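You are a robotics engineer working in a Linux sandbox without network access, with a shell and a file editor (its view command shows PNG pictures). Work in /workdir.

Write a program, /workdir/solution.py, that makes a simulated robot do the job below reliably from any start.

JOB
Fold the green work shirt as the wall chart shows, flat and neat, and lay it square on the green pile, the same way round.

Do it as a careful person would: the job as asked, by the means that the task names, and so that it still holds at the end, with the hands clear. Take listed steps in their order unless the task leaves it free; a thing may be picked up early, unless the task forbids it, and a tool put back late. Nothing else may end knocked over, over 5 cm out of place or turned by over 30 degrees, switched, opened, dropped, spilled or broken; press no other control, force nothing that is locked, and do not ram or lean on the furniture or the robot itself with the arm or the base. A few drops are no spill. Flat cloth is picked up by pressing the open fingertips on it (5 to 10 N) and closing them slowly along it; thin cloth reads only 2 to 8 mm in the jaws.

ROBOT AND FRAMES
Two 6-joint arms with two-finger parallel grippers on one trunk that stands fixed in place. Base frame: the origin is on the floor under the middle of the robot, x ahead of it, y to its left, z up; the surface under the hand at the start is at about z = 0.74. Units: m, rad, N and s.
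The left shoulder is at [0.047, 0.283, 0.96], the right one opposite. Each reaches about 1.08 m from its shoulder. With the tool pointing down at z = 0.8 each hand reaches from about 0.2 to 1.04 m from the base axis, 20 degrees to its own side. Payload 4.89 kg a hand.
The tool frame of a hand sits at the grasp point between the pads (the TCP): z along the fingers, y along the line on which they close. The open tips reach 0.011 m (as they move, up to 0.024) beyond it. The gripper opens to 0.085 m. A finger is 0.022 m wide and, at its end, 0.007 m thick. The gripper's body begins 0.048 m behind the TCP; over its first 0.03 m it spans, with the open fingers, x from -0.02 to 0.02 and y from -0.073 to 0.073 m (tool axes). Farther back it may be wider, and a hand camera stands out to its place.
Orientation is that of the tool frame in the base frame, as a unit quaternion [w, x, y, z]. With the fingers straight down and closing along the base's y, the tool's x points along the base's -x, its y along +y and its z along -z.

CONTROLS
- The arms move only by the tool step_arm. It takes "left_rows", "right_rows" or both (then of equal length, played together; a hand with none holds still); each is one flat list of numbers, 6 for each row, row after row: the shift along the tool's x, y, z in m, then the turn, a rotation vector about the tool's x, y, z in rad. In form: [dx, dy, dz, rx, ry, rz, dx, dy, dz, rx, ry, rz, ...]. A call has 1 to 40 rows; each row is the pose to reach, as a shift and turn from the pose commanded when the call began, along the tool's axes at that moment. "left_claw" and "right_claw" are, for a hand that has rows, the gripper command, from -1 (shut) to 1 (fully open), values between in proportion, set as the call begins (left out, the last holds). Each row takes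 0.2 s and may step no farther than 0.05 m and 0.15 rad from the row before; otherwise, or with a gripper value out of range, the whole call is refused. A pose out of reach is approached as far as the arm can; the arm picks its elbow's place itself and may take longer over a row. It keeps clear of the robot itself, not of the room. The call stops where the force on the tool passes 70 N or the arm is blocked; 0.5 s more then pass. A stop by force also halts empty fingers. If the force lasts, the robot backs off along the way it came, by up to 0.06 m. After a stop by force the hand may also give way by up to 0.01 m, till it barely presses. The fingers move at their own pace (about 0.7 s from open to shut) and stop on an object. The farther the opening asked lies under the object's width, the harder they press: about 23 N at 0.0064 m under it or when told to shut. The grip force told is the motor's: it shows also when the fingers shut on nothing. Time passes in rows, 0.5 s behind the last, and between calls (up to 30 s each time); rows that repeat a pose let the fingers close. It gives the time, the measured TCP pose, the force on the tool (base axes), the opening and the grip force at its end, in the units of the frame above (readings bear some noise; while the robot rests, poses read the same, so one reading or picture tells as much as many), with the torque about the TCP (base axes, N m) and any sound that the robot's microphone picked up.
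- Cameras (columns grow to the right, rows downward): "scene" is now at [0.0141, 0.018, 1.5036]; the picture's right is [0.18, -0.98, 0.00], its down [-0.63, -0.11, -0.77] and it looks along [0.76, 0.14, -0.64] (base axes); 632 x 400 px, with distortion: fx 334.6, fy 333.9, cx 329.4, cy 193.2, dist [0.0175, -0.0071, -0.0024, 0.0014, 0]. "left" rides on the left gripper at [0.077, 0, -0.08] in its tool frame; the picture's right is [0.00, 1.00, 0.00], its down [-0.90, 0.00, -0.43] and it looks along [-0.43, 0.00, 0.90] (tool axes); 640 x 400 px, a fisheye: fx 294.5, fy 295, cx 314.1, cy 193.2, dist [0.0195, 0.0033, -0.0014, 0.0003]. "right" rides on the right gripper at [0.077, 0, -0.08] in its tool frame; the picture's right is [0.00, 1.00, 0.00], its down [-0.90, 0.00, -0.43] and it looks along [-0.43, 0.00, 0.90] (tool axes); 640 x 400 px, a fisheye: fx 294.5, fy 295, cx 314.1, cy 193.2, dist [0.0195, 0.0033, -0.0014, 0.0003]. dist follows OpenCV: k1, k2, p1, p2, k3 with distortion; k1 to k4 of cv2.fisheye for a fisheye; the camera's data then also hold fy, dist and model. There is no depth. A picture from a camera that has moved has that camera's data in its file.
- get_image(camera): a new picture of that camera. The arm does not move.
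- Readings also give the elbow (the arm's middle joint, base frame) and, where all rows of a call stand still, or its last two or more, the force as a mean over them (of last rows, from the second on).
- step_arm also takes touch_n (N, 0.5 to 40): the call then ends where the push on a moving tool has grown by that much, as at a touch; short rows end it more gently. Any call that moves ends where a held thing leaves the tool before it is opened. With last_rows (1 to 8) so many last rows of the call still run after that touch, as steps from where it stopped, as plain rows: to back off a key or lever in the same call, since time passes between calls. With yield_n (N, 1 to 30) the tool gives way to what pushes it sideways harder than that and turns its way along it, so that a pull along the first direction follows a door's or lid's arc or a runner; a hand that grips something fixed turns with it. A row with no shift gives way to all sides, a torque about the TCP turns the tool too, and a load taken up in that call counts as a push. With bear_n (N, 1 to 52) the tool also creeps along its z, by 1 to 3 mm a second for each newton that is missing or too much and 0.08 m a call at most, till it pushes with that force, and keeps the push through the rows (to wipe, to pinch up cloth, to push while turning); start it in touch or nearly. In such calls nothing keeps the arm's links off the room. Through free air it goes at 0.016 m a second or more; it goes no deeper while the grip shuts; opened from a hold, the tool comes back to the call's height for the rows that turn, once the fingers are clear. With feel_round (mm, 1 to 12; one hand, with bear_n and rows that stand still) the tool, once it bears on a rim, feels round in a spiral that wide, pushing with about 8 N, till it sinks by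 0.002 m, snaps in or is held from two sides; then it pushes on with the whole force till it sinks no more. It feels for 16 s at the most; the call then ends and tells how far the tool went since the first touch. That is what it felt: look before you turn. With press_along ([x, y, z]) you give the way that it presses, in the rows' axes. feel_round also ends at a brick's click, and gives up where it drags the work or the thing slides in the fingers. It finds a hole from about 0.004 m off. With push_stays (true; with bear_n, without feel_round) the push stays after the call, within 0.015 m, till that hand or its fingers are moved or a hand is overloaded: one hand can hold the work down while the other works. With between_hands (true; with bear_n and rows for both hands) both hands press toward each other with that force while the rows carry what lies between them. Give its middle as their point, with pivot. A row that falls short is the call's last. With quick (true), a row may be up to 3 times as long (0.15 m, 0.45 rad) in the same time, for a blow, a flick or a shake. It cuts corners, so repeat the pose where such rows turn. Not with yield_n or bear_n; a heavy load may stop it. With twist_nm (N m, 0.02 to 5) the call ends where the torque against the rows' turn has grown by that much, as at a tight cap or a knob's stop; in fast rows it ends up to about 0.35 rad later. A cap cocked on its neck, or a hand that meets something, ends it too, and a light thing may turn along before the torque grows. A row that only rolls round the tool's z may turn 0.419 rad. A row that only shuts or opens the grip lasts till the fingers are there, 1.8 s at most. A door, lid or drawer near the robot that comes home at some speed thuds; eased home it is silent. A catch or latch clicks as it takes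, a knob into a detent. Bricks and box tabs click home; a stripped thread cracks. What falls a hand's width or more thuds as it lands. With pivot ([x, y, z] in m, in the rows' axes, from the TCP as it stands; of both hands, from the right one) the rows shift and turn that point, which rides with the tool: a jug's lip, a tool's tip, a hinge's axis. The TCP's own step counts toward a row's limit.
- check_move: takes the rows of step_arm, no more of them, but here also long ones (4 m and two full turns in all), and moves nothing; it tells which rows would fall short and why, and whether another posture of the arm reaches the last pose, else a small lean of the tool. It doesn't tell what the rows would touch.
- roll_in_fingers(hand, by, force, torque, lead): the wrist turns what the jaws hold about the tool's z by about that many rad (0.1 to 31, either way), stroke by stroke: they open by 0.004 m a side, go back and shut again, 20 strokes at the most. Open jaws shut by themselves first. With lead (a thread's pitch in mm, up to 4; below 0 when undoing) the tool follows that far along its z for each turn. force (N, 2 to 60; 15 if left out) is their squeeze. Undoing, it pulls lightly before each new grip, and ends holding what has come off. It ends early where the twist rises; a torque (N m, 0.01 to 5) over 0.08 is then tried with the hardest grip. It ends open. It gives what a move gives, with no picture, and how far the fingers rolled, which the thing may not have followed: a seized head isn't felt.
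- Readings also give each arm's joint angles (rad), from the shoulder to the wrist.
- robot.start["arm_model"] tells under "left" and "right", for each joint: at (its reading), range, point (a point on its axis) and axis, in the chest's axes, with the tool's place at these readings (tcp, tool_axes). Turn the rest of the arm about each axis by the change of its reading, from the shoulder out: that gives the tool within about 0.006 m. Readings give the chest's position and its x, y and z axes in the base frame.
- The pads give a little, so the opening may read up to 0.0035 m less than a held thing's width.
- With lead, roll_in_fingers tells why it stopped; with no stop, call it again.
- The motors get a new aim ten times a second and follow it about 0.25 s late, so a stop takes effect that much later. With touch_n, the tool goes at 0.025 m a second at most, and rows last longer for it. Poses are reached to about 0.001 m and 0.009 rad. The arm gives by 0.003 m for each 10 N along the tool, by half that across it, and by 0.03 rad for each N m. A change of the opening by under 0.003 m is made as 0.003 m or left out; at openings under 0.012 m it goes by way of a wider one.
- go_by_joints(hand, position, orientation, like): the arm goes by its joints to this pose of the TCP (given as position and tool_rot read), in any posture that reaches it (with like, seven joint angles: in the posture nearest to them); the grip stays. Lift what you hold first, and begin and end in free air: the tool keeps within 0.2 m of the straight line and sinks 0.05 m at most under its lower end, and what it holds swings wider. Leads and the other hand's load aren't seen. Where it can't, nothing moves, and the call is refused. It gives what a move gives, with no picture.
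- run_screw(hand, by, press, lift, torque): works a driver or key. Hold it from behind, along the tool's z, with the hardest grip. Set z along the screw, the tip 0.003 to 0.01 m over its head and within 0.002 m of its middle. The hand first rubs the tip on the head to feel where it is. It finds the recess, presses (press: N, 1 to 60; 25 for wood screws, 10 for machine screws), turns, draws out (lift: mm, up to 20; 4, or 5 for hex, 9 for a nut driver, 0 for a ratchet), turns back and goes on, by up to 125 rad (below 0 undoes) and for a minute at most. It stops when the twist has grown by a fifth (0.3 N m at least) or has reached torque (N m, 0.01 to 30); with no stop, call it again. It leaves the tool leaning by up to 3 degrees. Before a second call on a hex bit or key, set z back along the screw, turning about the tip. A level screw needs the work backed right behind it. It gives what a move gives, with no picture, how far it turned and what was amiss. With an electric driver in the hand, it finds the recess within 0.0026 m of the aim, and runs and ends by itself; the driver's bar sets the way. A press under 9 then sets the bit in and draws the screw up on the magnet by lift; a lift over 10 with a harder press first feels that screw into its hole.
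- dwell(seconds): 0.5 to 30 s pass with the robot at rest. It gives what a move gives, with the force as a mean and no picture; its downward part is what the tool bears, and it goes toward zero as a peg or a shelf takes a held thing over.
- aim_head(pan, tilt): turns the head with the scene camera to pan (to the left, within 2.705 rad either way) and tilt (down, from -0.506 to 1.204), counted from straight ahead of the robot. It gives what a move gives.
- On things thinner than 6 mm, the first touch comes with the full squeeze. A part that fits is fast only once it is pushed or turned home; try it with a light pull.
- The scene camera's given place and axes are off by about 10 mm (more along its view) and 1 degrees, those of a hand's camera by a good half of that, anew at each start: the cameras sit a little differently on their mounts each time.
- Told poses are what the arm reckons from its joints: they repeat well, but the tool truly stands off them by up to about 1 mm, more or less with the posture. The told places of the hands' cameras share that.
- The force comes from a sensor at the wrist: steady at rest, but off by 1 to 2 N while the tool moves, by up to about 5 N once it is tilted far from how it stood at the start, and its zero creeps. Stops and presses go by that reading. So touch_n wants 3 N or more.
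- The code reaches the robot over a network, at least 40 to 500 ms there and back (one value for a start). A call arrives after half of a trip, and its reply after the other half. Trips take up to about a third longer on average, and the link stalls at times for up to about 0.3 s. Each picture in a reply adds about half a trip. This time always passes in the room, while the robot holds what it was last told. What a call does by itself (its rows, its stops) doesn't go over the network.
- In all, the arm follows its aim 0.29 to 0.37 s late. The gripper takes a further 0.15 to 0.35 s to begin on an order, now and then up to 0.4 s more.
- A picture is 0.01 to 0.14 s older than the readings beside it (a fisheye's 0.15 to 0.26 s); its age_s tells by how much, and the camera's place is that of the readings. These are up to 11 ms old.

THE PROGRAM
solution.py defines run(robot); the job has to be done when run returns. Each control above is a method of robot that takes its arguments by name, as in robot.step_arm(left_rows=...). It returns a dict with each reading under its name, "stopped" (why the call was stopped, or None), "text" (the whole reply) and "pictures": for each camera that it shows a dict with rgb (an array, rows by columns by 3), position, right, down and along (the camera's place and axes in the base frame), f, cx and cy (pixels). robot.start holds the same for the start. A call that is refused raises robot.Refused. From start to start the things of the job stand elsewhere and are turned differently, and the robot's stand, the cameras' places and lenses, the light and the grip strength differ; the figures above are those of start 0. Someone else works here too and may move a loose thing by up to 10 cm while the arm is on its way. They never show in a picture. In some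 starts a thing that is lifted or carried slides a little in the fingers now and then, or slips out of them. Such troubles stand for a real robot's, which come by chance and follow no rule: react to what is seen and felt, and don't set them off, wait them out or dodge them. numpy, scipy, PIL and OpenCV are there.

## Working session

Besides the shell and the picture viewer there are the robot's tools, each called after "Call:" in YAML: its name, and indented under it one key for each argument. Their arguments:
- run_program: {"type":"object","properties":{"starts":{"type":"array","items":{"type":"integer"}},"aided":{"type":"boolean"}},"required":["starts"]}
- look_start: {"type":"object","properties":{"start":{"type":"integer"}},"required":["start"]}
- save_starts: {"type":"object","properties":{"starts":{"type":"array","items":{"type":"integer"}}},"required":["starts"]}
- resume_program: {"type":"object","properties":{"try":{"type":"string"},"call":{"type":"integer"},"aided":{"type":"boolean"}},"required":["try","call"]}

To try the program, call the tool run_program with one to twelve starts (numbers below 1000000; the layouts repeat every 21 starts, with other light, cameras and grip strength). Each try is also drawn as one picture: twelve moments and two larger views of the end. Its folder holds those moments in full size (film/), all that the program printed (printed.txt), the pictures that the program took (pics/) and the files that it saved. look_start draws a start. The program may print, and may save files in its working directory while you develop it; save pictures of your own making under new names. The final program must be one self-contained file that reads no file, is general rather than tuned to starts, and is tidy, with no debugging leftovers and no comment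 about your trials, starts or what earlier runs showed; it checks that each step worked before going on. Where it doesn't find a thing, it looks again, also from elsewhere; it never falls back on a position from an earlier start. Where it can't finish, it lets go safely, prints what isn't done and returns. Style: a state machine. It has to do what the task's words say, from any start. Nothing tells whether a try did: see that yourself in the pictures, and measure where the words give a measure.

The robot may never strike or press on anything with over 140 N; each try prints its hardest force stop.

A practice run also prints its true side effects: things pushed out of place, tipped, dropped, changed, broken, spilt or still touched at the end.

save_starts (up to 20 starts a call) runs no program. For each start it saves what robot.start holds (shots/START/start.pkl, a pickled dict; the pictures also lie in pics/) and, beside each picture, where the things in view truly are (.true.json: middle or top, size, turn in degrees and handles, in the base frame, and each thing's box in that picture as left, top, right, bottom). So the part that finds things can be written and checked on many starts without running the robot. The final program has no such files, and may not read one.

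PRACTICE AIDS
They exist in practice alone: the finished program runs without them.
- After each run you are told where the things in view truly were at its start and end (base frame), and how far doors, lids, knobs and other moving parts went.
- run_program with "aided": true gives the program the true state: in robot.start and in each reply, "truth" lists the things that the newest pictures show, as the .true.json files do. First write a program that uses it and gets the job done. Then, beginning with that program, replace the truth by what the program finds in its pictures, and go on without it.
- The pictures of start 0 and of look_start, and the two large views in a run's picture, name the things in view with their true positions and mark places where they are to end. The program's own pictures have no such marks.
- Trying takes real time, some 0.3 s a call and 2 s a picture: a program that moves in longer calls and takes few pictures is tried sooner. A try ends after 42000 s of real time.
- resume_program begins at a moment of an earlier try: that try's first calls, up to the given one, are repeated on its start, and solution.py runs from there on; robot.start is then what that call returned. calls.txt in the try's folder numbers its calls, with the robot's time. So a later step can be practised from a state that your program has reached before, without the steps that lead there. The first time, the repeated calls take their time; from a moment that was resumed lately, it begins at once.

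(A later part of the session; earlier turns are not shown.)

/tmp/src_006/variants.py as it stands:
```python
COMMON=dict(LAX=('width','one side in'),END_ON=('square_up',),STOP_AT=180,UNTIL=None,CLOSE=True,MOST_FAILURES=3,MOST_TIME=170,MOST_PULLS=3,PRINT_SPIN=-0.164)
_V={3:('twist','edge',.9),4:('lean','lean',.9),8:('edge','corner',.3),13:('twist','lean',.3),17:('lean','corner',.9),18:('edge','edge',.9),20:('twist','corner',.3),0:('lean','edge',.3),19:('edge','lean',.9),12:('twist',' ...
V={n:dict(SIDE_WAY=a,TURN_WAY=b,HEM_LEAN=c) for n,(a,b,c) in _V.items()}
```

```bash
cd /workdir && sed -n 1,420p src/s4_states.py
```

```text
# ---------------------------------------------------------------- ways of the hands

QUARTER = np.pi / 2
CORNER_INSET, EDGE_INSET = 0.021, 0.018
LAY_SPEED = 0.25
NEAREST_X = 0.3
FLAP = HALF_HEM - FOLDED_WIDTH / 2
GYRATION = 0.125


def vantage(hand, target, yaw=0.0, height=0.42):
    """An aim from which the hand's camera has a place in the middle of its clear field."""
    base, front = arm_base(hand)[:2], heading(yaw)
    place = base + unit(target - base) * np.clip(span(hand, target), 0.4, 0.76)
    ahead, aside = np.arctan(vec((target - place) @ front + 0.077, (target - place) @ left_of(front)) / (height + 0.1))
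    return Aim(above(place, height), yaw, (ahead - 0.21) * front + aside / 2 * left_of(front))


class Hold:
    """Both hands on one edge of the cloth, the left one higher by rise. Its angle points from right to left."""

    def __init__(self, room, width, left_twist, right_twist, rise=0.0):
        self.room, self.width, self.twist = room, width, {LEFT: left_twist, RIGHT: right_twist}
        self.rise = {LEFT: rise, RIGHT: 0.0}

    def at(self, middle, height, angle=QUARTER, lean=(0.0, 0.0)):
        half = np.sqrt(self.width ** 2 - self.rise[LEFT] ** 2) / 2 * heading(angle)
        places = {hand: middle + SIDE[hand] * half for hand in HANDS}
        return {hand: Aim(above(place, max(height + self.rise[hand], self.room.ground(place) + 0.022)),
                          angle + self.twist[hand], lean) for hand, place in places.items()}

    def lay(self, end, way, length, angle=QUARTER, floor=0.0, lean=0.0, drag=0.04, height=0.022):
        """Stops that lay a hanging sheet out along a way, trailing its lower edge by drag before it stays."""
        flat = length + 0.022 - height
        return [self.at(end - (flat + drag) * way, floor + length + 0.03, angle),
                self.at(end - (flat - 0.05) * way, floor + length - 0.03, angle),
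                self.at(end - 0.4 * flat * way, floor + height + 0.44 * flat, angle),
                self.at(end - 0.05 * way, floor + height + 0.04, angle, -0.7 * lean * way),
                self.at(end, floor + height, angle, -lean * way)]


def fold_arc(room, grip, way, travel, end_height, lean, twist=0.0, steps=6):
    """Aims that carry a pinched edge over a fold, a given distance along a way."""
    aims = []
    for share in np.linspace(0, 1, steps + 1)[1:]:
        place = grip.position[:2] + way * travel / 2 * (1 - np.cos(np.pi * share))
        height = max(room.ground(place) + end_height, 0.38 * travel * np.sin(np.pi * share))
        aims.append(Aim(above(place, height), grip.yaw + twist * min(2 * share, 1),
                        grip.lean * (1 - share) - lean * way * share ** 1.5))
    return aims


def as_stops(paths):
    return [dict(zip(paths, aims)) for aims in zip(*paths.values())]


def pulled(box, point, shift):
    """Where a flat thing ends up that is pulled over the ground by one point: it swings in behind it."""
    arm = point - box.middle
    askew = wrap(angle_of(arm) - angle_of(shift))
    left = 2 * np.arctan(np.tan(askew / 2) * np.exp(-norm(shift) * norm(arm) / (GYRATION ** 2 + arm @ arm)))
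    return Box(point + shift - norm(arm) * heading(angle_of(shift) + left), box.angle + left - askew, box.length, box.width)


def offset(box, goal):
    """The greatest distance of a box's corner from its place in the goal, along either edge."""
    placed = Box(goal.middle, goal.angle, box.length, box.width)
    return float(abs(goal.local(box.corners()) - goal.local(placed.corners())).max())


def next_pull(box, goal):
    """The first of at most two pulls at corners that bring a box to its goal: (corner's signs, shift)."""
    wanted = np.r_[box.local(goal.middle), 0.16 * wrap(goal.angle - box.angle)]
    half = vec(box.length, box.width) / 2 - 0.02
    corners = [vec(a, b) for a in (-1, 1) for b in (-1, 1)]
    plans = []
    for chosen in [*itertools.combinations(corners, 1), *itertools.combinations(corners, 2)]:
        forces = [(signs, unit(signs * share)) for signs in chosen for share in ((1, 0.1), (0.1, 1))]
        spins = [left_of(signs * half) @ force / GYRATION ** 2 for signs, force in forces]
        effects = np.array([[*force, 0.16 * spin] for (_, force), spin in zip(forces, spins)]).T
        amounts, miss = nnls(effects, wanted)
        shifts = np.array([amount * (force + spin * left_of(signs * half))
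                           for amount, (signs, force), spin in zip(amounts, forces, spins)]).reshape(-1, 2, 2).sum(1)
        lengths = np.linalg.norm(shifts, axis=1)
        plans.append((miss + 0.15 * lengths.sum() + 0.005 * len(chosen), chosen[lengths.argmax()], shifts[lengths.argmax()]))
    _, signs, shift = min(plans, key=lambda plan: plan[0])
    return signs, min(norm(shift), 0.22) * unit(shift[0] * box.along + shift[1] * box.across)


# ---------------------------------------------------------------- the job

class Job:
    """The state machine. Each state is a method that returns the next one, or None when all is done."""

    def __init__(self, robot):
        self.robot, self.room, self.eyes = robot, Room(), Eyes(robot)
        self.arms = Arms(robot, self.room)
        self.shirt_at, self.packet, self.gear_at = None, None, None
        self.keeper, self.misses, self.pulls = LEFT, 0, 0

    def run(self):
        state, failures = self.survey, 0
        while state:
            if failures > MOST_FAILURES or state in (self.take_any, self.take_tail, self.take_packet, self.hand_over,
                                                     self.swap_hands) and self.arms.state['time'] > MOST_TIME:
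                state = self.give_up
            try:
                state, self.misses = state(), 0
            except (Trouble, Unlike, self.robot.Refused) as problem:
                print(f'{state.__name__}: {problem}')
                failures += 1
                state = self.recovery(state, problem)

    # -- helpers

    def spot(self, point, inward, inset, height=0.003, near=0.0, lean=0.0):
        """A pinch at an inset from a tip or an edge, closing across the way into the cloth; deeper after a miss."""
        return Aim(above(point + (inset + 0.005 * self.misses) * inward, height),
                   near + wrap(angle_of(inward) - near), lean * inward, level=True)

    def hanging(self, top, kind):
        """The depths under a point at which the head's camera sees a kind of surface, one for each small patch."""
        view, window = self.eyes.view('scene'), cells((-0.12, 0.1), (0.12, top[2] - TABLE), 0.005)
        points = (top + np.dstack([0 * window[..., 0], window * [1, -1]])).astype('f4')
        return window[opened(cv2.remap(view.kinds, *view.pixels(points), cv2.INTER_NEAREST) == kind, 1), 1]

    def look(self, targets, inward=0.0):
        """Views of a place by each of these hands, turned inward by an angle; they first let go of what they hold."""
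        stop = {hand: vantage(hand, vec(*target), -SIDE[hand] * inward) for hand, target in targets.items()}
        if any(hand in self.arms.shut or self.arms.height(hand) < 0.15 for hand in stop):
            self.arms.let_go(list(stop), [stop])
        else:
            self.arms.half_turns.update(dict.fromkeys(stop, 0.0))
            self.arms.move([stop], rest=2, opening=PINCH_OPENING)
        return [self.eyes.view(hand) for hand in stop]

    def inspect(self):
        """The shirt's shape where it was last known to lie, seen by both hands."""
        shape = Shape(self.look({hand: self.shirt_at + [0.0, 0.17 * SIDE[hand]] for hand in HANDS}, QUARTER), self.room)
        self.shirt_at = shape.middle
        return shape

    def middle_of_strip(self):
        room = self.room
        return vec(max(room.front + 0.3, 0.55), np.clip(-0.06, room.right + 0.17, room.left - 0.3))

    def hem_hold(self, width=0.42):
        return Hold(self.room, width, -0.75 * np.pi, -0.25 * np.pi)

    # -- states

    def survey(self):
        """Calibrate the hand cameras and find the table, the pile and the shirt."""
        room, views = self.room, [self.eyes.first[hand] for hand in HANDS]
        for aside in (0.0, -0.08, 0.08):
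            for stop in ({LEFT: Aim((0.46, 0.24 + aside, 1.16), 0.0, (-0.22, 0.0)),
                          RIGHT: Aim((0.52, -0.3 + aside, 1.18), 0.0, (-0.05, -0.1))},
                         {LEFT: Aim((0.6, 0.2 + aside, 1.12), -1.5),
                          RIGHT: Aim((0.6, -0.26 + aside, 1.12), 1.5, (0.0, -0.15))}):
                self.arms.move([stop], rest=3)
                views += [self.eyes.view(hand) for hand in HANDS]
            if calibrate(views, self.eyes.mounts) and find_room(views, room):
                room.pile = find_pile(views, cells((room.front, room.wall), (room.back, 0.3)))
            if room.pile:
                break
        else:
            raise Unlike('the pile is not in sight')
        room.right = float(room.pile.corners()[:, 1].max())
        find_clutter(views, room)
        self.shirt_at = Shape(views, room).middle
        self.robot.aim_head(pan=angle_of(self.middle_of_strip()), tilt=0.62)
        return self.take_heap

    def doubled_hold(self):
        """The hold in which the shirt hangs doubled, and the stop at which it is stretched."""
        hold = Hold(self.room, 0.5, -1.1 * np.pi, 0.0)
        return hold, hold.at(vec(max(self.room.front + 0.18, 0.46), self.middle_of_strip()[1] + 0.03), 0.54)

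    def take_heap(self):
        """The right hand takes the chest by its print, and the left hand the hem corner farthest from it."""
        shape = self.inspect()
        gear = shape.find_print(0.025)
        expect(gear is not None, 'the print does not show')
        tip, inward = shape.tip(lambda points: np.linalg.norm(points - gear.middle, axis=1), 0.03)
        away = unit(gear.middle - tip)
        rim = shape.tip(lambda points: points @ away)[0] - gear.middle
        chest = gear.middle + (rim / 2 if norm(rim) < 0.08 else 0.0)
        hang = self.doubled_hold()[1]
        self.arms.pinch({LEFT: self.spot(tip - TAB[1] * left_of(inward), heading(angle_of(inward) + TAB[2]), TAB[0], 0.004, near=-1.0),
                         RIGHT: self.spot(chest, -away, 0.0, 0.012, near=2.0)},
                        [hang, {**hang, LEFT: self.hem_hold().at(self.middle_of_strip(), 0.7)[LEFT]}], TAB[3])
        return self.lay_half_folded

    def lay_doubled(self, least):
        """Stretch the shirt between the hands and lay it down, what hangs lowest nearest to the robot."""
        arms, room, (hold, hang) = self.arms, self.room, self.doubled_hold()
        low = min(arms.height(hand) for hand in HANDS)
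        arms.move([{hand: arms.here(hand).shifted(0, 0, max(low + 0.15 - arms.height(hand), 0)) for hand in HANDS},
                   hang], 0.4, rest=2)
        hold.width = arms.stretch(0.82) - 0.005
        expect(hold.width > least, 'the hands do not hold the right places')
        y, height = (min(room.left - 0.09, 0.25), 0.022) if hold.width < 0.635 else (room.left + 0.03, 0.18)
        x = min(max(room.front + 0.08, 0.36) + 0.49 - height, farthest_x(LEFT, y, 1.0))
        arms.move(hold.lay(vec(x, y - hold.width / 2), vec(1.0, 0.0), 0.43, height=height), LAY_SPEED)

    def lay_half_folded(self):
        """Stretched from a hem corner to the chest or the collar, the shirt hangs with its other hem corner lowest."""
        self.lay_doubled(0.52)
        return self.take_second_corner

    def take_second_corner(self):
        arms, held = self.arms, self.arms.place(LEFT)
        shape = Shape(self.look({RIGHT: held + [arms.height(LEFT) - 0.32, -0.25]}), self.room)
        tip, inward = shape.tip(lambda points: points @ heading(0.9 * np.pi))
        expect(0.35 < norm(tip - held) + arms.height(LEFT) < 0.56, 'the second hem corner has not come out')
        arms.pinch({RIGHT: self.spot(tip, inward, CORNER_INSET)}, [self.hem_hold().at(self.middle_of_strip(), 0.7)])
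        return self.hang_by_hem

    def hang_by_hem(self):
        """Hung by both hem corners the shirt falls open; it is then laid chest up, hem toward the robot."""
        arms, hold, middle = self.arms, self.hem_hold(), self.middle_of_strip()
        line = arms.place(LEFT) - arms.place(RIGHT)
        between = (arms.place(LEFT) + arms.place(RIGHT)) / 2
        hold.width = min(hold.width, norm(line))
        lifted = hold.at((between + middle) / 2, 0.45, QUARTER + wrap(angle_of(line) - QUARTER) / 2)
        hold.width = 0.41
        arms.move([{hand: arms.here(hand).shifted(0, 0, 0.15) for hand in HANDS}, lifted, hold.at(middle, 0.76)], 0.4, rest=2)
        hold.width = arms.stretch(0.53)
        expect(0.4 < hold.width < 0.497, 'the hands do not hold the two hem corners')
        hold.width -= 0.005
        pale = self.hanging((arms.position[LEFT] + arms.position[RIGHT]) / 2, PALE)
        if (abs(pale - PRINT_AT - 0.02) < 0.1).sum() > 64:
            return self.swap_hands
        stops = hold.lay(vec(NEAREST_X, middle[1]), vec(-1.0, 0.0), COLLAR_AT, drag=0.06, height=0.14)
        arms.move(stops[:1], 0.35)
        arms.move(stops[1:], LAY_SPEED)
        return self.take_shoulder

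    def side_hold(self, width=0.58):
        """The hold by a hem corner and its shoulder, and where the hands' middle ends laying the shirt."""
        end = vec(max(self.room.front + 0.05, 0.37), self.room.left - 0.04 - width / 2)
        return Hold(self.room, width, -np.pi, 0.0, FLAP - 0.01), end

    def take_shoulder(self):
        """The right hand moves from its corner to where the first side fold meets the shoulder."""
        arms, hem = self.arms, self.arms.place(LEFT)
        shape = Shape(self.look({RIGHT: hem + [0.46, -0.2]}), self.room)
        gear = shape.find_print(CLOTH_HEIGHT)
        expect(gear is not None, 'the chest does not show')
        up, left = vec(1.0, 0.0), vec(0.0, 1.0)
        collar = shape.tip(lambda points: points @ (up + 0.15 * left))[0]
        rim = shape.outline[shape.free & ((shape.outline - collar) @ left > 0.02)]
        rim = rim[abs(np.linalg.norm(rim - collar, axis=1) - COLLAR_TO_FOLD) < 0.003]
        expect(len(rim) and norm(collar - gear.middle - [COLLAR_AT - PRINT_AT, 0.07]) < 0.06,
               'the shoulder does not lie open')
        grip = self.spot(rim[np.argmax(rim @ up)], -up, EDGE_INSET, near=np.pi)
        hold, end = self.side_hold()
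        stops = hold.lay(end, -up, 0.5)
        arms.pinch({RIGHT: grip}, [stops[0], stops[-1]])
        return self.lay_face_down

    def lay_face_down(self):
        """Hung by hem corner and shoulder, the shirt is laid chest down, and that side is folded in."""
        arms, (hold, end) = self.arms, self.side_hold()
        line = arms.place(LEFT) - arms.place(RIGHT)
        between, angle = (arms.place(LEFT) + arms.place(RIGHT)) / 2, np.pi + wrap(angle_of(line) - np.pi)
        hold.width = min(norm(line), 0.57)
        goal = vec(self.middle_of_strip()[0] + 0.08, end[1] - 0.01)
        arms.move([hold.at(between + (goal - between) * share, height, angle + (QUARTER - angle) * share)
                   for share, height in ((0.0, 0.12), (0.25, 0.38), (0.6, 0.54), (1.0, 0.56))], 0.4, rest=2)
        hold, end = self.side_hold(arms.stretch(0.71) - 0.01)
        expect(0.57 < hold.width < 0.68, 'the hands do not hold hem corner and shoulder')
        across = vec(1.0, 0.0)
        stops = hold.lay(end, -across, 0.5, drag=0.02)
        shoulder, corner = stops[-1][RIGHT], stops[-1][LEFT]
        stops += [{RIGHT: shoulder, LEFT: Aim(above(corner.position[:2] + share * (FLAP - FIRST_LOSS) * across, height),
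                                              corner.yaw, -lean * across)}
                  for share, height, lean in ((0.65, 0.06, 0.4), (1.0, 0.022, 0.6))]
        arms.move(stops[:1], 0.35)
        arms.move(stops[1:], LAY_SPEED)
        self.shirt_at = end + [0.22, -0.02]
        return self.fold_second_side

    def measure_from_hem(self, shape):
        """For a shirt with its hem to the left: the near hem corner and the ways to the collar and across."""
        corner = shape.tip(lambda points: points @ vec(-1.0, 1.0))[0]
        point, up = shape.edge(corner, vec(0.0, -1.0), vec(-1.0, 0.0), 0.05, 0.5)
        across = left_of(up)
        hem = shape.profile(point, across, -up, 0.03, 0.25)
        expect(len(hem) >= 6, 'the hem is not in sight')
        return point - up * np.median(hem[:, 1]), up, across

    def fold_second_side(self):
        """The far hem corner and the far sleeve are carried over toward the robot."""
        shape = self.inspect()
        origin, up, across = self.measure_from_hem(shape)
        corner = shape.tip(lambda points: points @ (across - up))
        sleeve = shape.tip(lambda points: points @ (across + 0.25 * up))
        expect(0.33 < (corner[0] - origin) @ across < 0.43 and 0.41 < (sleeve[0] - origin) @ across < 0.56
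               and not shape.find_print(CLOTH_HEIGHT), 'the shirt does not lie face down with one side in')
        twists, lean = {LEFT: 0.0, RIGHT: 0.0}, 0.6
        if SIDE_WAY == 'twist':
            grips = {LEFT: self.spot(*corner, CORNER_INSET, near=-2.3), RIGHT: self.spot(*sleeve, CORNER_INSET, near=np.pi)}
            twists = {LEFT: wrap(angle_of(up) - grips[LEFT].yaw), RIGHT: wrap(angle_of(-up) - grips[RIGHT].yaw)}
        elif SIDE_WAY == 'lean':
            grips = {LEFT: self.spot(*corner, CORNER_INSET, near=-2.3, lean=0.4), RIGHT: self.spot(*sleeve, CORNER_INSET, near=np.pi, lean=0.5)}
            lean = 1.0
        else:
            grips = {LEFT: self.spot(corner[0] + 0.014 * up, -across, 0.02, near=-np.pi).turned(QUARTER),
                     RIGHT: self.spot(*sleeve, 0.024, near=np.pi).turned(-QUARTER)}
        stops = as_stops({hand: fold_arc(self.room, grip, -across,
                                         2 * ((grip.position[:2] - origin) @ across - FOLDED_WIDTH) - SIDE_LOSS[hand],
                                         0.024, lean, twists[hand]) for hand, grip in grips.items()})
        self.arms.pinch(grips, stops[2::3])
        self.arms.move(stops, LAY_SPEED)
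        if SIDE_WAY != 'lean':
            self.arms.strokes = dict.fromkeys(HANDS, np.r_[-0.06 * across, -0.008])
        self.shirt_at = origin + up * COLLAR_AT / 2 + across * FOLDED_WIDTH / 2
        return self.fold_hem_up

    def fold_hem_up(self):
        """Both hem corners are carried over to the shoulders."""
        arms, shape = self.arms, self.inspect()
        origin, up, across = self.measure_from_hem(shape)
        widths = shape.profile(origin, up, across, 0.03, 0.58)[:, 1]
        expect(len(widths) >= 20 and np.percentile(abs(widths - FOLDED_WIDTH), 90) < 0.035,
               'the sides are not folded to width')
        corners = [self.spot(shape.tip(lambda points: points @ (sign * across - up))[0], unit(up - sign * across), CORNER_INSET, 0.005)
                   for sign in (-1, 1)]
        hem_end = 2 * (COLLAR_AT - FOLDED_LENGTH)
        plans = []
        for grips in (dict(zip(HANDS, corners)), dict(zip(HANDS, corners[::-1]))):
            paths = {hand: fold_arc(self.room, grip, up, hem_end - 2 * (grip.position[:2] - origin) @ up - HEM_LOSS, 0.035, HEM_LEAN)
                     for hand, grip in grips.items()}
            drag = max(0.0, *(span(hand, path[-1].position) - 1.03 for hand, path in paths.items())) * 1.15
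            if drag:
                paths = {hand: [grips[hand].shifted(*(-up * (drag + 0.02)), 0.07 + 0.55 * drag)]
                         + [aim.shifted(*(-up * drag), 0) for aim in path[1:]] for hand, path in paths.items()}
            stops = as_stops(paths)
            plans.append((arms.choose_half_turns([grips, *stops[2::3]])[0] + 5 * drag, grips, stops, drag))
        _, grips, stops, drag = min(plans, key=lambda plan: plan[0])
        arms.pinch(grips, stops[2::3])
        arms.move([{hand: arms.here(hand).shifted(0, 0, 0.05) for hand in HANDS}, *stops], LAY_SPEED)
        self.shirt_at = origin + up * (COLLAR_AT - FOLDED_LENGTH / 2 - drag) + across * FOLDED_WIDTH / 2
        return self.turn_over

    def landing(self, width):
        """The place on or next to the pile where both hands can lay the packet, at best a diagonal pull away."""
        pile, steps = self.room.pile, np.arange(0.0, 0.55, 0.01)
        for back, aside in sorted(itertools.product(steps, steps), key=lambda s: s[1] + 0.6 * abs(s[0] - 1.25 * s[1])):
            box = Box(pile.at(-back, aside), pile.angle, FOLDED_LENGTH, width)
            grips = [box.at(along, width / 2 - 0.02) for along in (box.length / 2 + 0.01, 0.02 - box.length / 2)]
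            if max(span(LEFT, grip) for grip in grips) < 1.055 and box.corners()[:, 0].min() > self.room.front - 0.01:
                return box
        raise Unlike('the pile is out of reach')

    def turn_over(self):
        """Lifted by its folded edge, the packet is laid on the pile chest up, collar first."""
        arms, room = self.arms, self.room
        views = self.look({LEFT: self.shirt_at + [0.0, 0.12],
                           RIGHT: (self.shirt_at + [0.0, -0.25] + room.pile.middle) / 2}, QUARTER)
        self.find_pile_again(views)
        shape = Shape(views, room)
        corner = shape.tip(lambda points: points @ vec(-1.0, 1.0))[0]
        point, across = shape.edge(corner, vec(1.0, 0.0), vec(0.0, 1.0), 0.03, 0.25)
        up = -left_of(across)
        sides = [shape.profile(point, up, sign * across, 0.03, 0.2)[:, 1] for sign in (-1, 1)]
        expect(min(len(side) for side in sides) >= 5, 'the packet is not in sight')
        near, far = -np.median(sides[0]), np.median(sides[1])
        expect(abs(far - near - FOLDED_WIDTH) < 0.035, 'the packet is not of the right width')
        ends = {LEFT: point + across * near, RIGHT: point + across * far}
        twists, lean, opening, behind = {LEFT: -np.pi, RIGHT: 0.0}, 0.5, 0.055, 0.03
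        if TURN_WAY == 'corner':
            grips = {hand: self.spot(ends[hand], unit(up + SIDE[hand] * across), 0.025, 0.01, near=-QUARTER) for hand in HANDS}
            twists[RIGHT] = -2 * np.pi
        elif TURN_WAY == 'lean':
            grips = {hand: self.spot(ends[hand] + SIDE[hand] * 0.026 * across, up, 0.016, 0.01, near=-QUARTER, lean=0.6) for hand in HANDS}
            twists, lean, opening = dict.fromkeys(HANDS, -1.5 * np.pi), 1.1, 0.045
        else:
            opening = 0.045
            grips = {hand: self.spot(ends[hand] + SIDE[hand] * 0.022 * across, up, TURN_INSET, 0.01, near=-QUARTER).turned(SIDE[hand] * QUARTER)
                     for hand in HANDS}
            twists[RIGHT] = -2 * np.pi
        line = grips[LEFT].position - grips[RIGHT].position
        between, angle = (grips[LEFT].position + grips[RIGHT].position)[:2] / 2, np.pi + wrap(angle_of(line) - np.pi)
        hold = Hold(room, norm(line) + TURN_SLACK, twists[LEFT], twists[RIGHT])
        box = self.landing(far - near)
        end, floor = box.at(behind - box.length / 2, 0.0), room.ground(box.middle, 0.1)
        down = hold.lay(end, -box.along, box.length - 0.015, box.angle + QUARTER, floor, lean=lean, drag=0.02, height=0.026)
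        over, start = between + up * 0.2, box.at(box.length / 2, 0.0)
        lift = [hold.at(between + up * 0.03, 0.12, angle), hold.at(over, 0.44, angle),
                hold.at((over + start) / 2, 0.45, (angle + box.angle + QUARTER) / 2), down[0]]
        arms.pinch(grips, [lift[1], down[0], down[-1]], opening=opening)
        arms.move(lift, 0.3, rest=2)
        arms.move(down[1:], 0.2)
        if TURN_WAY != 'lean':
            arms.strokes = dict.fromkeys(HANDS, np.r_[-0.065 * box.along, -0.003])
        self.packet, self.gear_at, self.pulls = box, None, 0
        return self.square_up

    def find_pile_again(self, views):
        """The pile may have been moved; keep the newer sight of it if it is a clear one."""
        old = self.room.pile
        pile = find_pile(views, cells(old.middle - 0.25, old.middle + 0.25))
        if pile:
            if norm(pile.gear.middle - old.gear.middle) < 0.015:
                pile.middle, pile.length = old.middle + pile.gear.middle - old.gear.middle, old.length
                pile = Box(pile.middle, old.angle + pile.gear.angle_near(old.gear.spin) - old.gear.spin,
                           old.length, old.width, pile.gear)
            self.room.pile = pile

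    def square_up(self):
        """Find the packet by its print and pull it by its corners till it lies square on the pile."""
        arms, room, box = self.arms, self.room, self.packet
        views = self.look({LEFT: box.middle + [-0.05, 0.3], RIGHT: box.middle})
        expected = box.at(box.length / 2 - (COLLAR_AT - PRINT_AT), 0.0)
        gear = find_print(views, cells(expected - 0.18, expected + 0.18), room.ground(box.middle) + 0.015,
                          lambda middle: norm(middle - expected) < 0.1)
```

```bash
cd /workdir && sed -n 420,600p src/s4_states.py; cat src/variants.py; cat src/s9_debug.py
```

```text
                          lambda middle: norm(middle - expected) < 0.1)
        expect(gear and gear.spin is not None, 'the chest does not lie flat on top')
        angle = gear.angle_near(box.angle + PRINT_SPIN) - PRINT_SPIN
        if self.gear_at is None:
            held = box.at(-box.length / 2, 0.0) - gear.middle
            self.gear_at = vec(held @ heading(angle), held @ left_of(heading(angle)))
        length = COLLAR_AT - PRINT_AT - self.gear_at[0]
        middle = Box(gear.middle, angle, 0, 0).at(self.gear_at[0] + length / 2, self.gear_at[1])
        box = self.packet = Box(middle, angle, length, box.width)
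        if offset(box, room.pile) < 0.012:
            print('The shirt lies folded on the pile.')
            return None
        expect(self.pulls < MOST_PULLS, 'the packet does not come square')
        self.pulls += 1
        signs, shift = next_pull(box, room.pile)
        corner = box.at(signs[0] * (length / 2 - (COLLAR_AT - SHOULDER_AT) * (signs[0] > 0)), signs[1] * box.width / 2)
        inward = -unit(signs[0] * box.along + signs[1] * box.across)
        grip = self.spot(corner, inward, 0.028, room.ground(corner + 0.028 * inward, 0.0) + 0.01)
        self.packet = pulled(box, grip.position[:2], shift)
        places = [grip.position[:2] + (shift + 0.004 * unit(shift)) * share for share in np.linspace(0, 1, 5)]
        stops = [{RIGHT: Aim(above(place, room.ground(place, 0.06) + 0.026),
                             grip.yaw + (self.packet.angle - angle) * share / 4)} for share, place in enumerate(places)]
        arms.move([{LEFT: vantage(LEFT, box.middle + [-0.1, 0.5])}])
        arms.pinch({RIGHT: grip}, stops[-1:], opening=0.058)
        arms.move(stops, 0.12)
        return self.square_up

    # -- when something goes wrong

    def recovery(self, state, problem):
        """The state to go on with after a problem."""
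        arms = self.arms
        arms.strokes.clear()
        if state == self.survey:
            return self.give_up
        if isinstance(problem, Missed) and self.misses < 2:
            self.misses += 1
            return state
        self.misses = 0
        if state == self.square_up:
            return self.take_packet
        held = [hand for hand in HANDS if arms.holds(hand)]
        if not held or state in (self.take_heap, self.take_any, self.take_second_corner):
            self.shirt_at = self.middle_of_strip()
            return self.take_any
        if RIGHT in held and state in (self.hang_by_hem, self.swap_hands, self.fold_hem_up):
            return self.hand_over
        if state != self.lay_diagonal or self.keeper not in held:
            self.keeper = held[0]
        return self.take_tail

    def aside(self, hand):
        """A stop that takes a hand out of the other's way."""
        return {hand: Aim(above((0.5, self.middle_of_strip()[1] + 0.42 * SIDE[hand]), 0.42), -SIDE[hand] * QUARTER)}

    def hang_from(self, hand):
        """The other hand lets go, and the shirt is hung from this one alone."""
        arms, middle = self.arms, self.middle_of_strip()
        arms.let_go([OTHER[hand]], [self.aside(OTHER[hand])])
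        arms.move([{hand: arms.here(hand).shifted(0, 0, max(0.3 - arms.height(hand), 0))}, self.hung(hand)], 0.4, rest=2)

    def hung(self, hand):
        return {hand: Aim(above(self.middle_of_strip() + [0.0, 0.04 * SIDE[hand]], 0.82), -SIDE[hand] * QUARTER)}

    def put_down(self, hand):
        """Lay the shirt down in the free strip, the held point at its near left."""
        self.hang_from(hand)
        middle = self.shirt_at = self.middle_of_strip()
        self.arms.move([{hand: Aim(above(middle + shift, height), -SIDE[hand] * QUARTER)}
                        for shift, height in (((0.15, -0.02), 0.75), ((0.1, 0.0), 0.3), ((-0.18, 0.1), 0.03))], LAY_SPEED)

    def hand_over(self):
        """The right hand lays its hem corner down for the left hand to take."""
        self.put_down(RIGHT)
        return self.take_any

    def take_any(self):
        """Begin afresh: the left hand takes the shirt by the tip that points its way."""
        shape, front = self.inspect(), self.room.front
        tip, inward = shape.tip(lambda points: points @ heading(0.87 * np.pi) - (points[:, 0] < max(front + 0.015, 0.25)), 0.03)
        self.arms.move([self.aside(RIGHT)])
        self.arms.pinch({LEFT: self.spot(tip, inward, CORNER_INSET, 0.005, near=-1.0)},
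                        [self.hung(LEFT), {LEFT: self.hem_hold().at(self.middle_of_strip(), 0.7)[LEFT]}])
        self.keeper = LEFT
        return self.take_tail

    def take_packet(self):
        """Begin afresh with a badly folded shirt that lies on or next to the pile."""
        chest = self.packet.at(0.04, 0.03)
        self.arms.let_go(HANDS)
        self.arms.move([self.aside(LEFT)])
        self.arms.pinch({RIGHT: self.spot(chest, vec(0.0, 1.0), 0.0, self.room.ground(chest, 0.0) + 0.012)}, [self.hung(RIGHT)])
        self.keeper = RIGHT
        return self.take_tail

    def take_tail(self):
        """What hangs lowest from one hand is a hem corner or a sleeve: it is trailed out on the table."""
        arms, hand = self.arms, self.keeper
        self.hang_from(hand)
        length = self.hanging(arms.position[hand], GREEN).max(initial=0.4)
        start = vec(max(self.room.front + 0.04, 0.36), self.middle_of_strip()[1] - 0.04 * SIDE[hand])
        end = start + [0.34, 0.17 * SIDE[hand]]
        arms.move([{hand: Aim(above(start, min(length + 0.03, 0.8)), -SIDE[hand] * QUARTER)}], 0.35)
        arms.move([{hand: Aim(above(end, length - 0.27), -SIDE[hand] * QUARTER)}], LAY_SPEED)
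        return self.pinch_tail

    def pinch_tail(self):
        """The free hand takes the tail. After two rounds the hands hold a hem corner and the opposite sleeve."""
        arms, hand, kept = self.arms, OTHER[self.keeper], self.arms.place(self.keeper)
        way = unit(vec(-2.0, SIDE[hand]))
        tip, inward = Shape(self.look({hand: kept + 0.33 * way}), self.room).tip(lambda points: points @ way)
        long = arms.height(self.keeper) > 0.39
        arms.pinch({hand: self.spot(tip, inward, CORNER_INSET, 0.004, near=-SIDE[hand])},
                   [self.doubled_hold()[1] if long else self.hung(hand)])
        self.keeper = hand
        return self.lay_diagonal if long else self.take_tail

    def lay_diagonal(self):
        self.lay_doubled(0.68)
        return self.take_collar

    def take_collar(self):
        """With the diagonal laid down, the tip on the near right is the collar, if the left hand has the hem."""
        arms = self.arms
        shape = Shape(self.look({RIGHT: arms.place(LEFT) + [-0.22, -0.5]}), self.room)
        tip, inward = shape.tip(lambda points: points @ heading(-0.886 * np.pi))
        arms.pinch({RIGHT: self.spot(tip, inward, CORNER_INSET, 0.004, near=1.0)}, [self.doubled_hold()[1]])
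        return self.lay_half_folded

    def swap_hands(self):
        """The chest faces the robot: the hem is laid down lengthwise, so that the hands can change corners."""
        hold, middle = self.hem_hold(), self.middle_of_strip()
        self.shirt_at = middle = vec(max(self.room.front + 0.29, 0.56), middle[1])
        self.arms.move([hold.at(middle + [0.0, -0.05], 0.7, 0.0)], 0.3)
        self.arms.move([hold.at(middle + [0.0, aside], height, 0.0) for aside, height in ((-0.07, 0.24), (0.15, 0.03))], LAY_SPEED)
        return self.take_hem

    def take_hem(self):
        shape = self.inspect()
        self.arms.pinch({hand: self.spot(*shape.tip(lambda points: points @ vec(-0.6 * SIDE[hand], 1.0)), CORNER_INSET,
                                         near=-1.0 if hand == LEFT else 4.0) for hand in HANDS},
                        [self.hem_hold().at(self.middle_of_strip(), 0.7)])
        return self.hang_by_hem

    def give_up(self):
        """Set down what is held and take the hands away."""
        print('Not done: the shirt does not lie folded and square on the pile.')
        try:
            for hand in HANDS:
                if self.arms.holds(hand) and self.arms.height(hand) > 0.1:
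                    self.put_down(hand)
                    break
            self.arms.let_go(HANDS)
        except (Trouble, Unlike, self.robot.Refused) as problem:
            print(f'letting go: {problem}')


TAB = (0.016, 0.003, -0.15, 0.04)
MOST_FAILURES, MOST_TIME, MOST_PULLS, PRINT_SPIN = 6, 400, 6, 0.0
FIRST_LOSS, SIDE_LOSS, HEM_LOSS, HEM_LEAN = 0.02, {LEFT: 0.03, RIGHT: 0.05}, 0.06, 0.9
SIDE_WAY, TURN_WAY, TURN_INSET, TURN_SLACK = 'twist', 'edge', 0.012, 0.0


def run(robot):
    Job(robot).run()
COMMON=dict(LAX=('width','one side in'),END_ON=('square_up',),STOP_AT=185,UNTIL=None,CLOSE=True,MOST_FAILURES=6,MOST_TIME=170,MOST_PULLS=3,PRINT_SPIN=-0.15,FORCE=None)
A,B,C=(0.015,0.008,-0.1,0.036),(0.013,0.002,-0.1,0.045),(0.016,0.003,-0.15,0.04)
_V={3:('twist','edge',.9,A),4:('lean','lean',.9,B),8:('edge','corner',.3,C),13:('twist','edge',.3,A),17:('lean','corner',.9,B),18:('edge','edge',.9,C),20:('twist','corner',.3,B),0:('lean','edge',.3,A),19:('edge','lean',.9,B),12:('twist','lean',.3,C),1:('lean','edge',.9,A),5:('lean','lean',.9,C)}
V={n:dict(SIDE_WAY=a,TURN_WAY=b,HEM_LEAN=c,TAB=d) for n,(a,b,c,d) in _V.items()}
V[5]['FORCE']='tail'; V[13]['FORCE']='swap'


# ================================================================ practice only
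import time as _time
_LOG = open('log.txt', 'w')
_T0 = _time.time()
_NOW = {'state': 'start', 'n': 0}
exec(_VARIANTS)


def log(*a):
    print(*a, file=_LOG, flush=True)


def _r(v, k=3):
    return np.round(np.asarray(v, float), k).tolist()


class Logged:
    def __init__(self, robot):
        self.r, self.start, self.Refused, self.last = robot, robot.start, robot.Refused, None
        self.note('start', robot.start, {})

    def note(self, name, r, k):
        extra = {a: b for a, b in k.items() if not a.endswith('_rows')}
        rows = max([len(b) // 6 for a, b in k.items() if a.endswith('_rows')] + [0])
        log(f"#{_NOW['n']} {_NOW['state']} {name} rows={rows} {extra} t={r.get('time')} wall={_time.time() - _T0:.0f} stopped={r.get('stopped')}")
        if name == 'step_arm':
            for h in HANDS:
                if h + '_rows' in k:
                    log('    ', h, _r(r[h + '_position'], 4), 'F', _r(r[h + '_wrist_force'], 1), 'w', r[h + '_gripper_width'])
        for t in r.get('truth') or []:
            if t['name'] == 'green work shirt' and t != self.last or name == 'start' and 'green' in t['name']:
                self.last = t
                log('     T', {a: b for a, b in t.items() if a != 'box'})

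    def __getattr__(self, name):
        def call(**k):
            try:
                r = getattr(self.r, name)(**k)
            except self.Refused as e:
                log('REFUSED', name, e)
                raise
            _NOW['n'] += 1
            self.note(name, r, k)
            return r
        return call


def expect(condition, otherwise):
    if not condition:
        log('UNLIKE', otherwise)
        if not any(k in otherwise for k in LAX):
            raise Unlike(otherwise)


def _wrap_state(name):
    f = getattr(Job, name)

    def g(self):
        _NOW['state'] = name
        log('=====', name, self.arms.state['time'])
        if self.arms.state['time'] > STOP_AT or name == UNTIL:
            print('stopped before', name)
            return None
        if FORCE == 'tail' and name == 'lay_half_folded' and not _NOW.get('forced'):
            _NOW['forced'] = 1
            raise Unlike('forced')
        try:
            return f(self)
        except (Trouble, Unlike) as e:
            if isinstance(e, Unlike) and name in END_ON:
                print('ended in', name, e)
                return None
            raise
        except Exception as e:
            import traceback
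            log(traceback.format_exc())
            raise Unlike('crash ' + repr(e))
    g.__name__ = name
    setattr(Job, name, g)


for _n in 'survey take_heap take_any take_packet take_tail pinch_tail lay_diagonal take_collar hand_over take_hem lay_half_folded take_second_corner hang_by_hem swap_hands take_shoulder lay_face_down fold_second_side fold_hem_up turn_over square_up check'.split():
    if hasattr(Job, _n):
        _wrap_state(_n)

_look, _move, _pinch, _stretch = Job.look, Arms.move, Arms.pinch, Arms.stretch
_LATE = ('fold_second_side', 'fold_hem_up', 'turn_over', 'square_up')


def _look2(self, targets, inward=0.0):
    if _NOW['state'] in _LATE:
        for h in targets:
            if h in self.arms.shut:
                self.robot.get_image(camera=h)
    views = _look(self, targets, inward)
    if _NOW['state'] in _LATE:
        self.robot.get_image(camera='scene')
        if CLOSE:
            at = self.packet.middle if _NOW['state'] == 'square_up' else self.shirt_at
            d = 0.2 if _NOW['state'] in _LATE[:2] else 0.14
            stop = {h: vantage(h, at + [0.0, d * SIDE[h]], -SIDE[h] * QUARTER, 0.24) for h in HANDS
                    if span(h, at + [0.0, d * SIDE[h]]) < 0.95}
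            back = {h: self.arms.here(h) for h in stop}
            _move(self.arms, [stop], rest=2)
            for h in stop:
                self.robot.get_image(camera=h)
            if len(stop) == 2 and _NOW['state'] == 'square_up':
                _move(self.arms, [back])
    return views


def _move2(self, stops, *a, **k):
    _move(self, stops, *a, **k)
    if len(self.shut) and _NOW['state'] in ('hang_by_hem', 'lay_face_down', 'lay_diagonal', 'swap_hands') + _LATE:
        self.robot.get_image(camera='scene')


def _pinch2(self, spots, *a, **k):
    log('     pinch', {h: (_r(a.position), round(a.yaw, 2)) for h, a in spots.items()})
    _pinch(self, spots, *a, **k)


def _stretch2(self, most):
    r = _stretch(self, most)
    log('     stretch', round(r, 4))
    return r


_hanging = Job.hanging


def _hanging2(self, top, kind):
    d = _hanging(self, top, kind)
    log('     hanging', kind, len(d), _r(np.percentile(d, [0, 50, 100])) if len(d) else None)
    if FORCE == 'swap' and kind == PALE and not _NOW.get('forced'):
        _NOW['forced'] = 1
        return np.full(100, PRINT_AT)
    return d


Job.hanging = _hanging2
Job.look, Arms.move, Arms.pinch, Arms.stretch = _look2, _move2, _pinch2, _stretch2


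def run(robot):
    key = round(robot.start['left_position'][0], 4)
    globals().update(COMMON)
    globals().update(VARIANTS.get(key, {}))
    log('variant', VARIANTS.get(key))
    job = Job(Logged(robot))
    job.run()
    r = job.room
    log('room', {k: round(v, 3) for k, v in vars(r).items() if k != 'pile'}, r.pile and (_r(r.pile.middle), r.pile.angle, r.pile.length))
```

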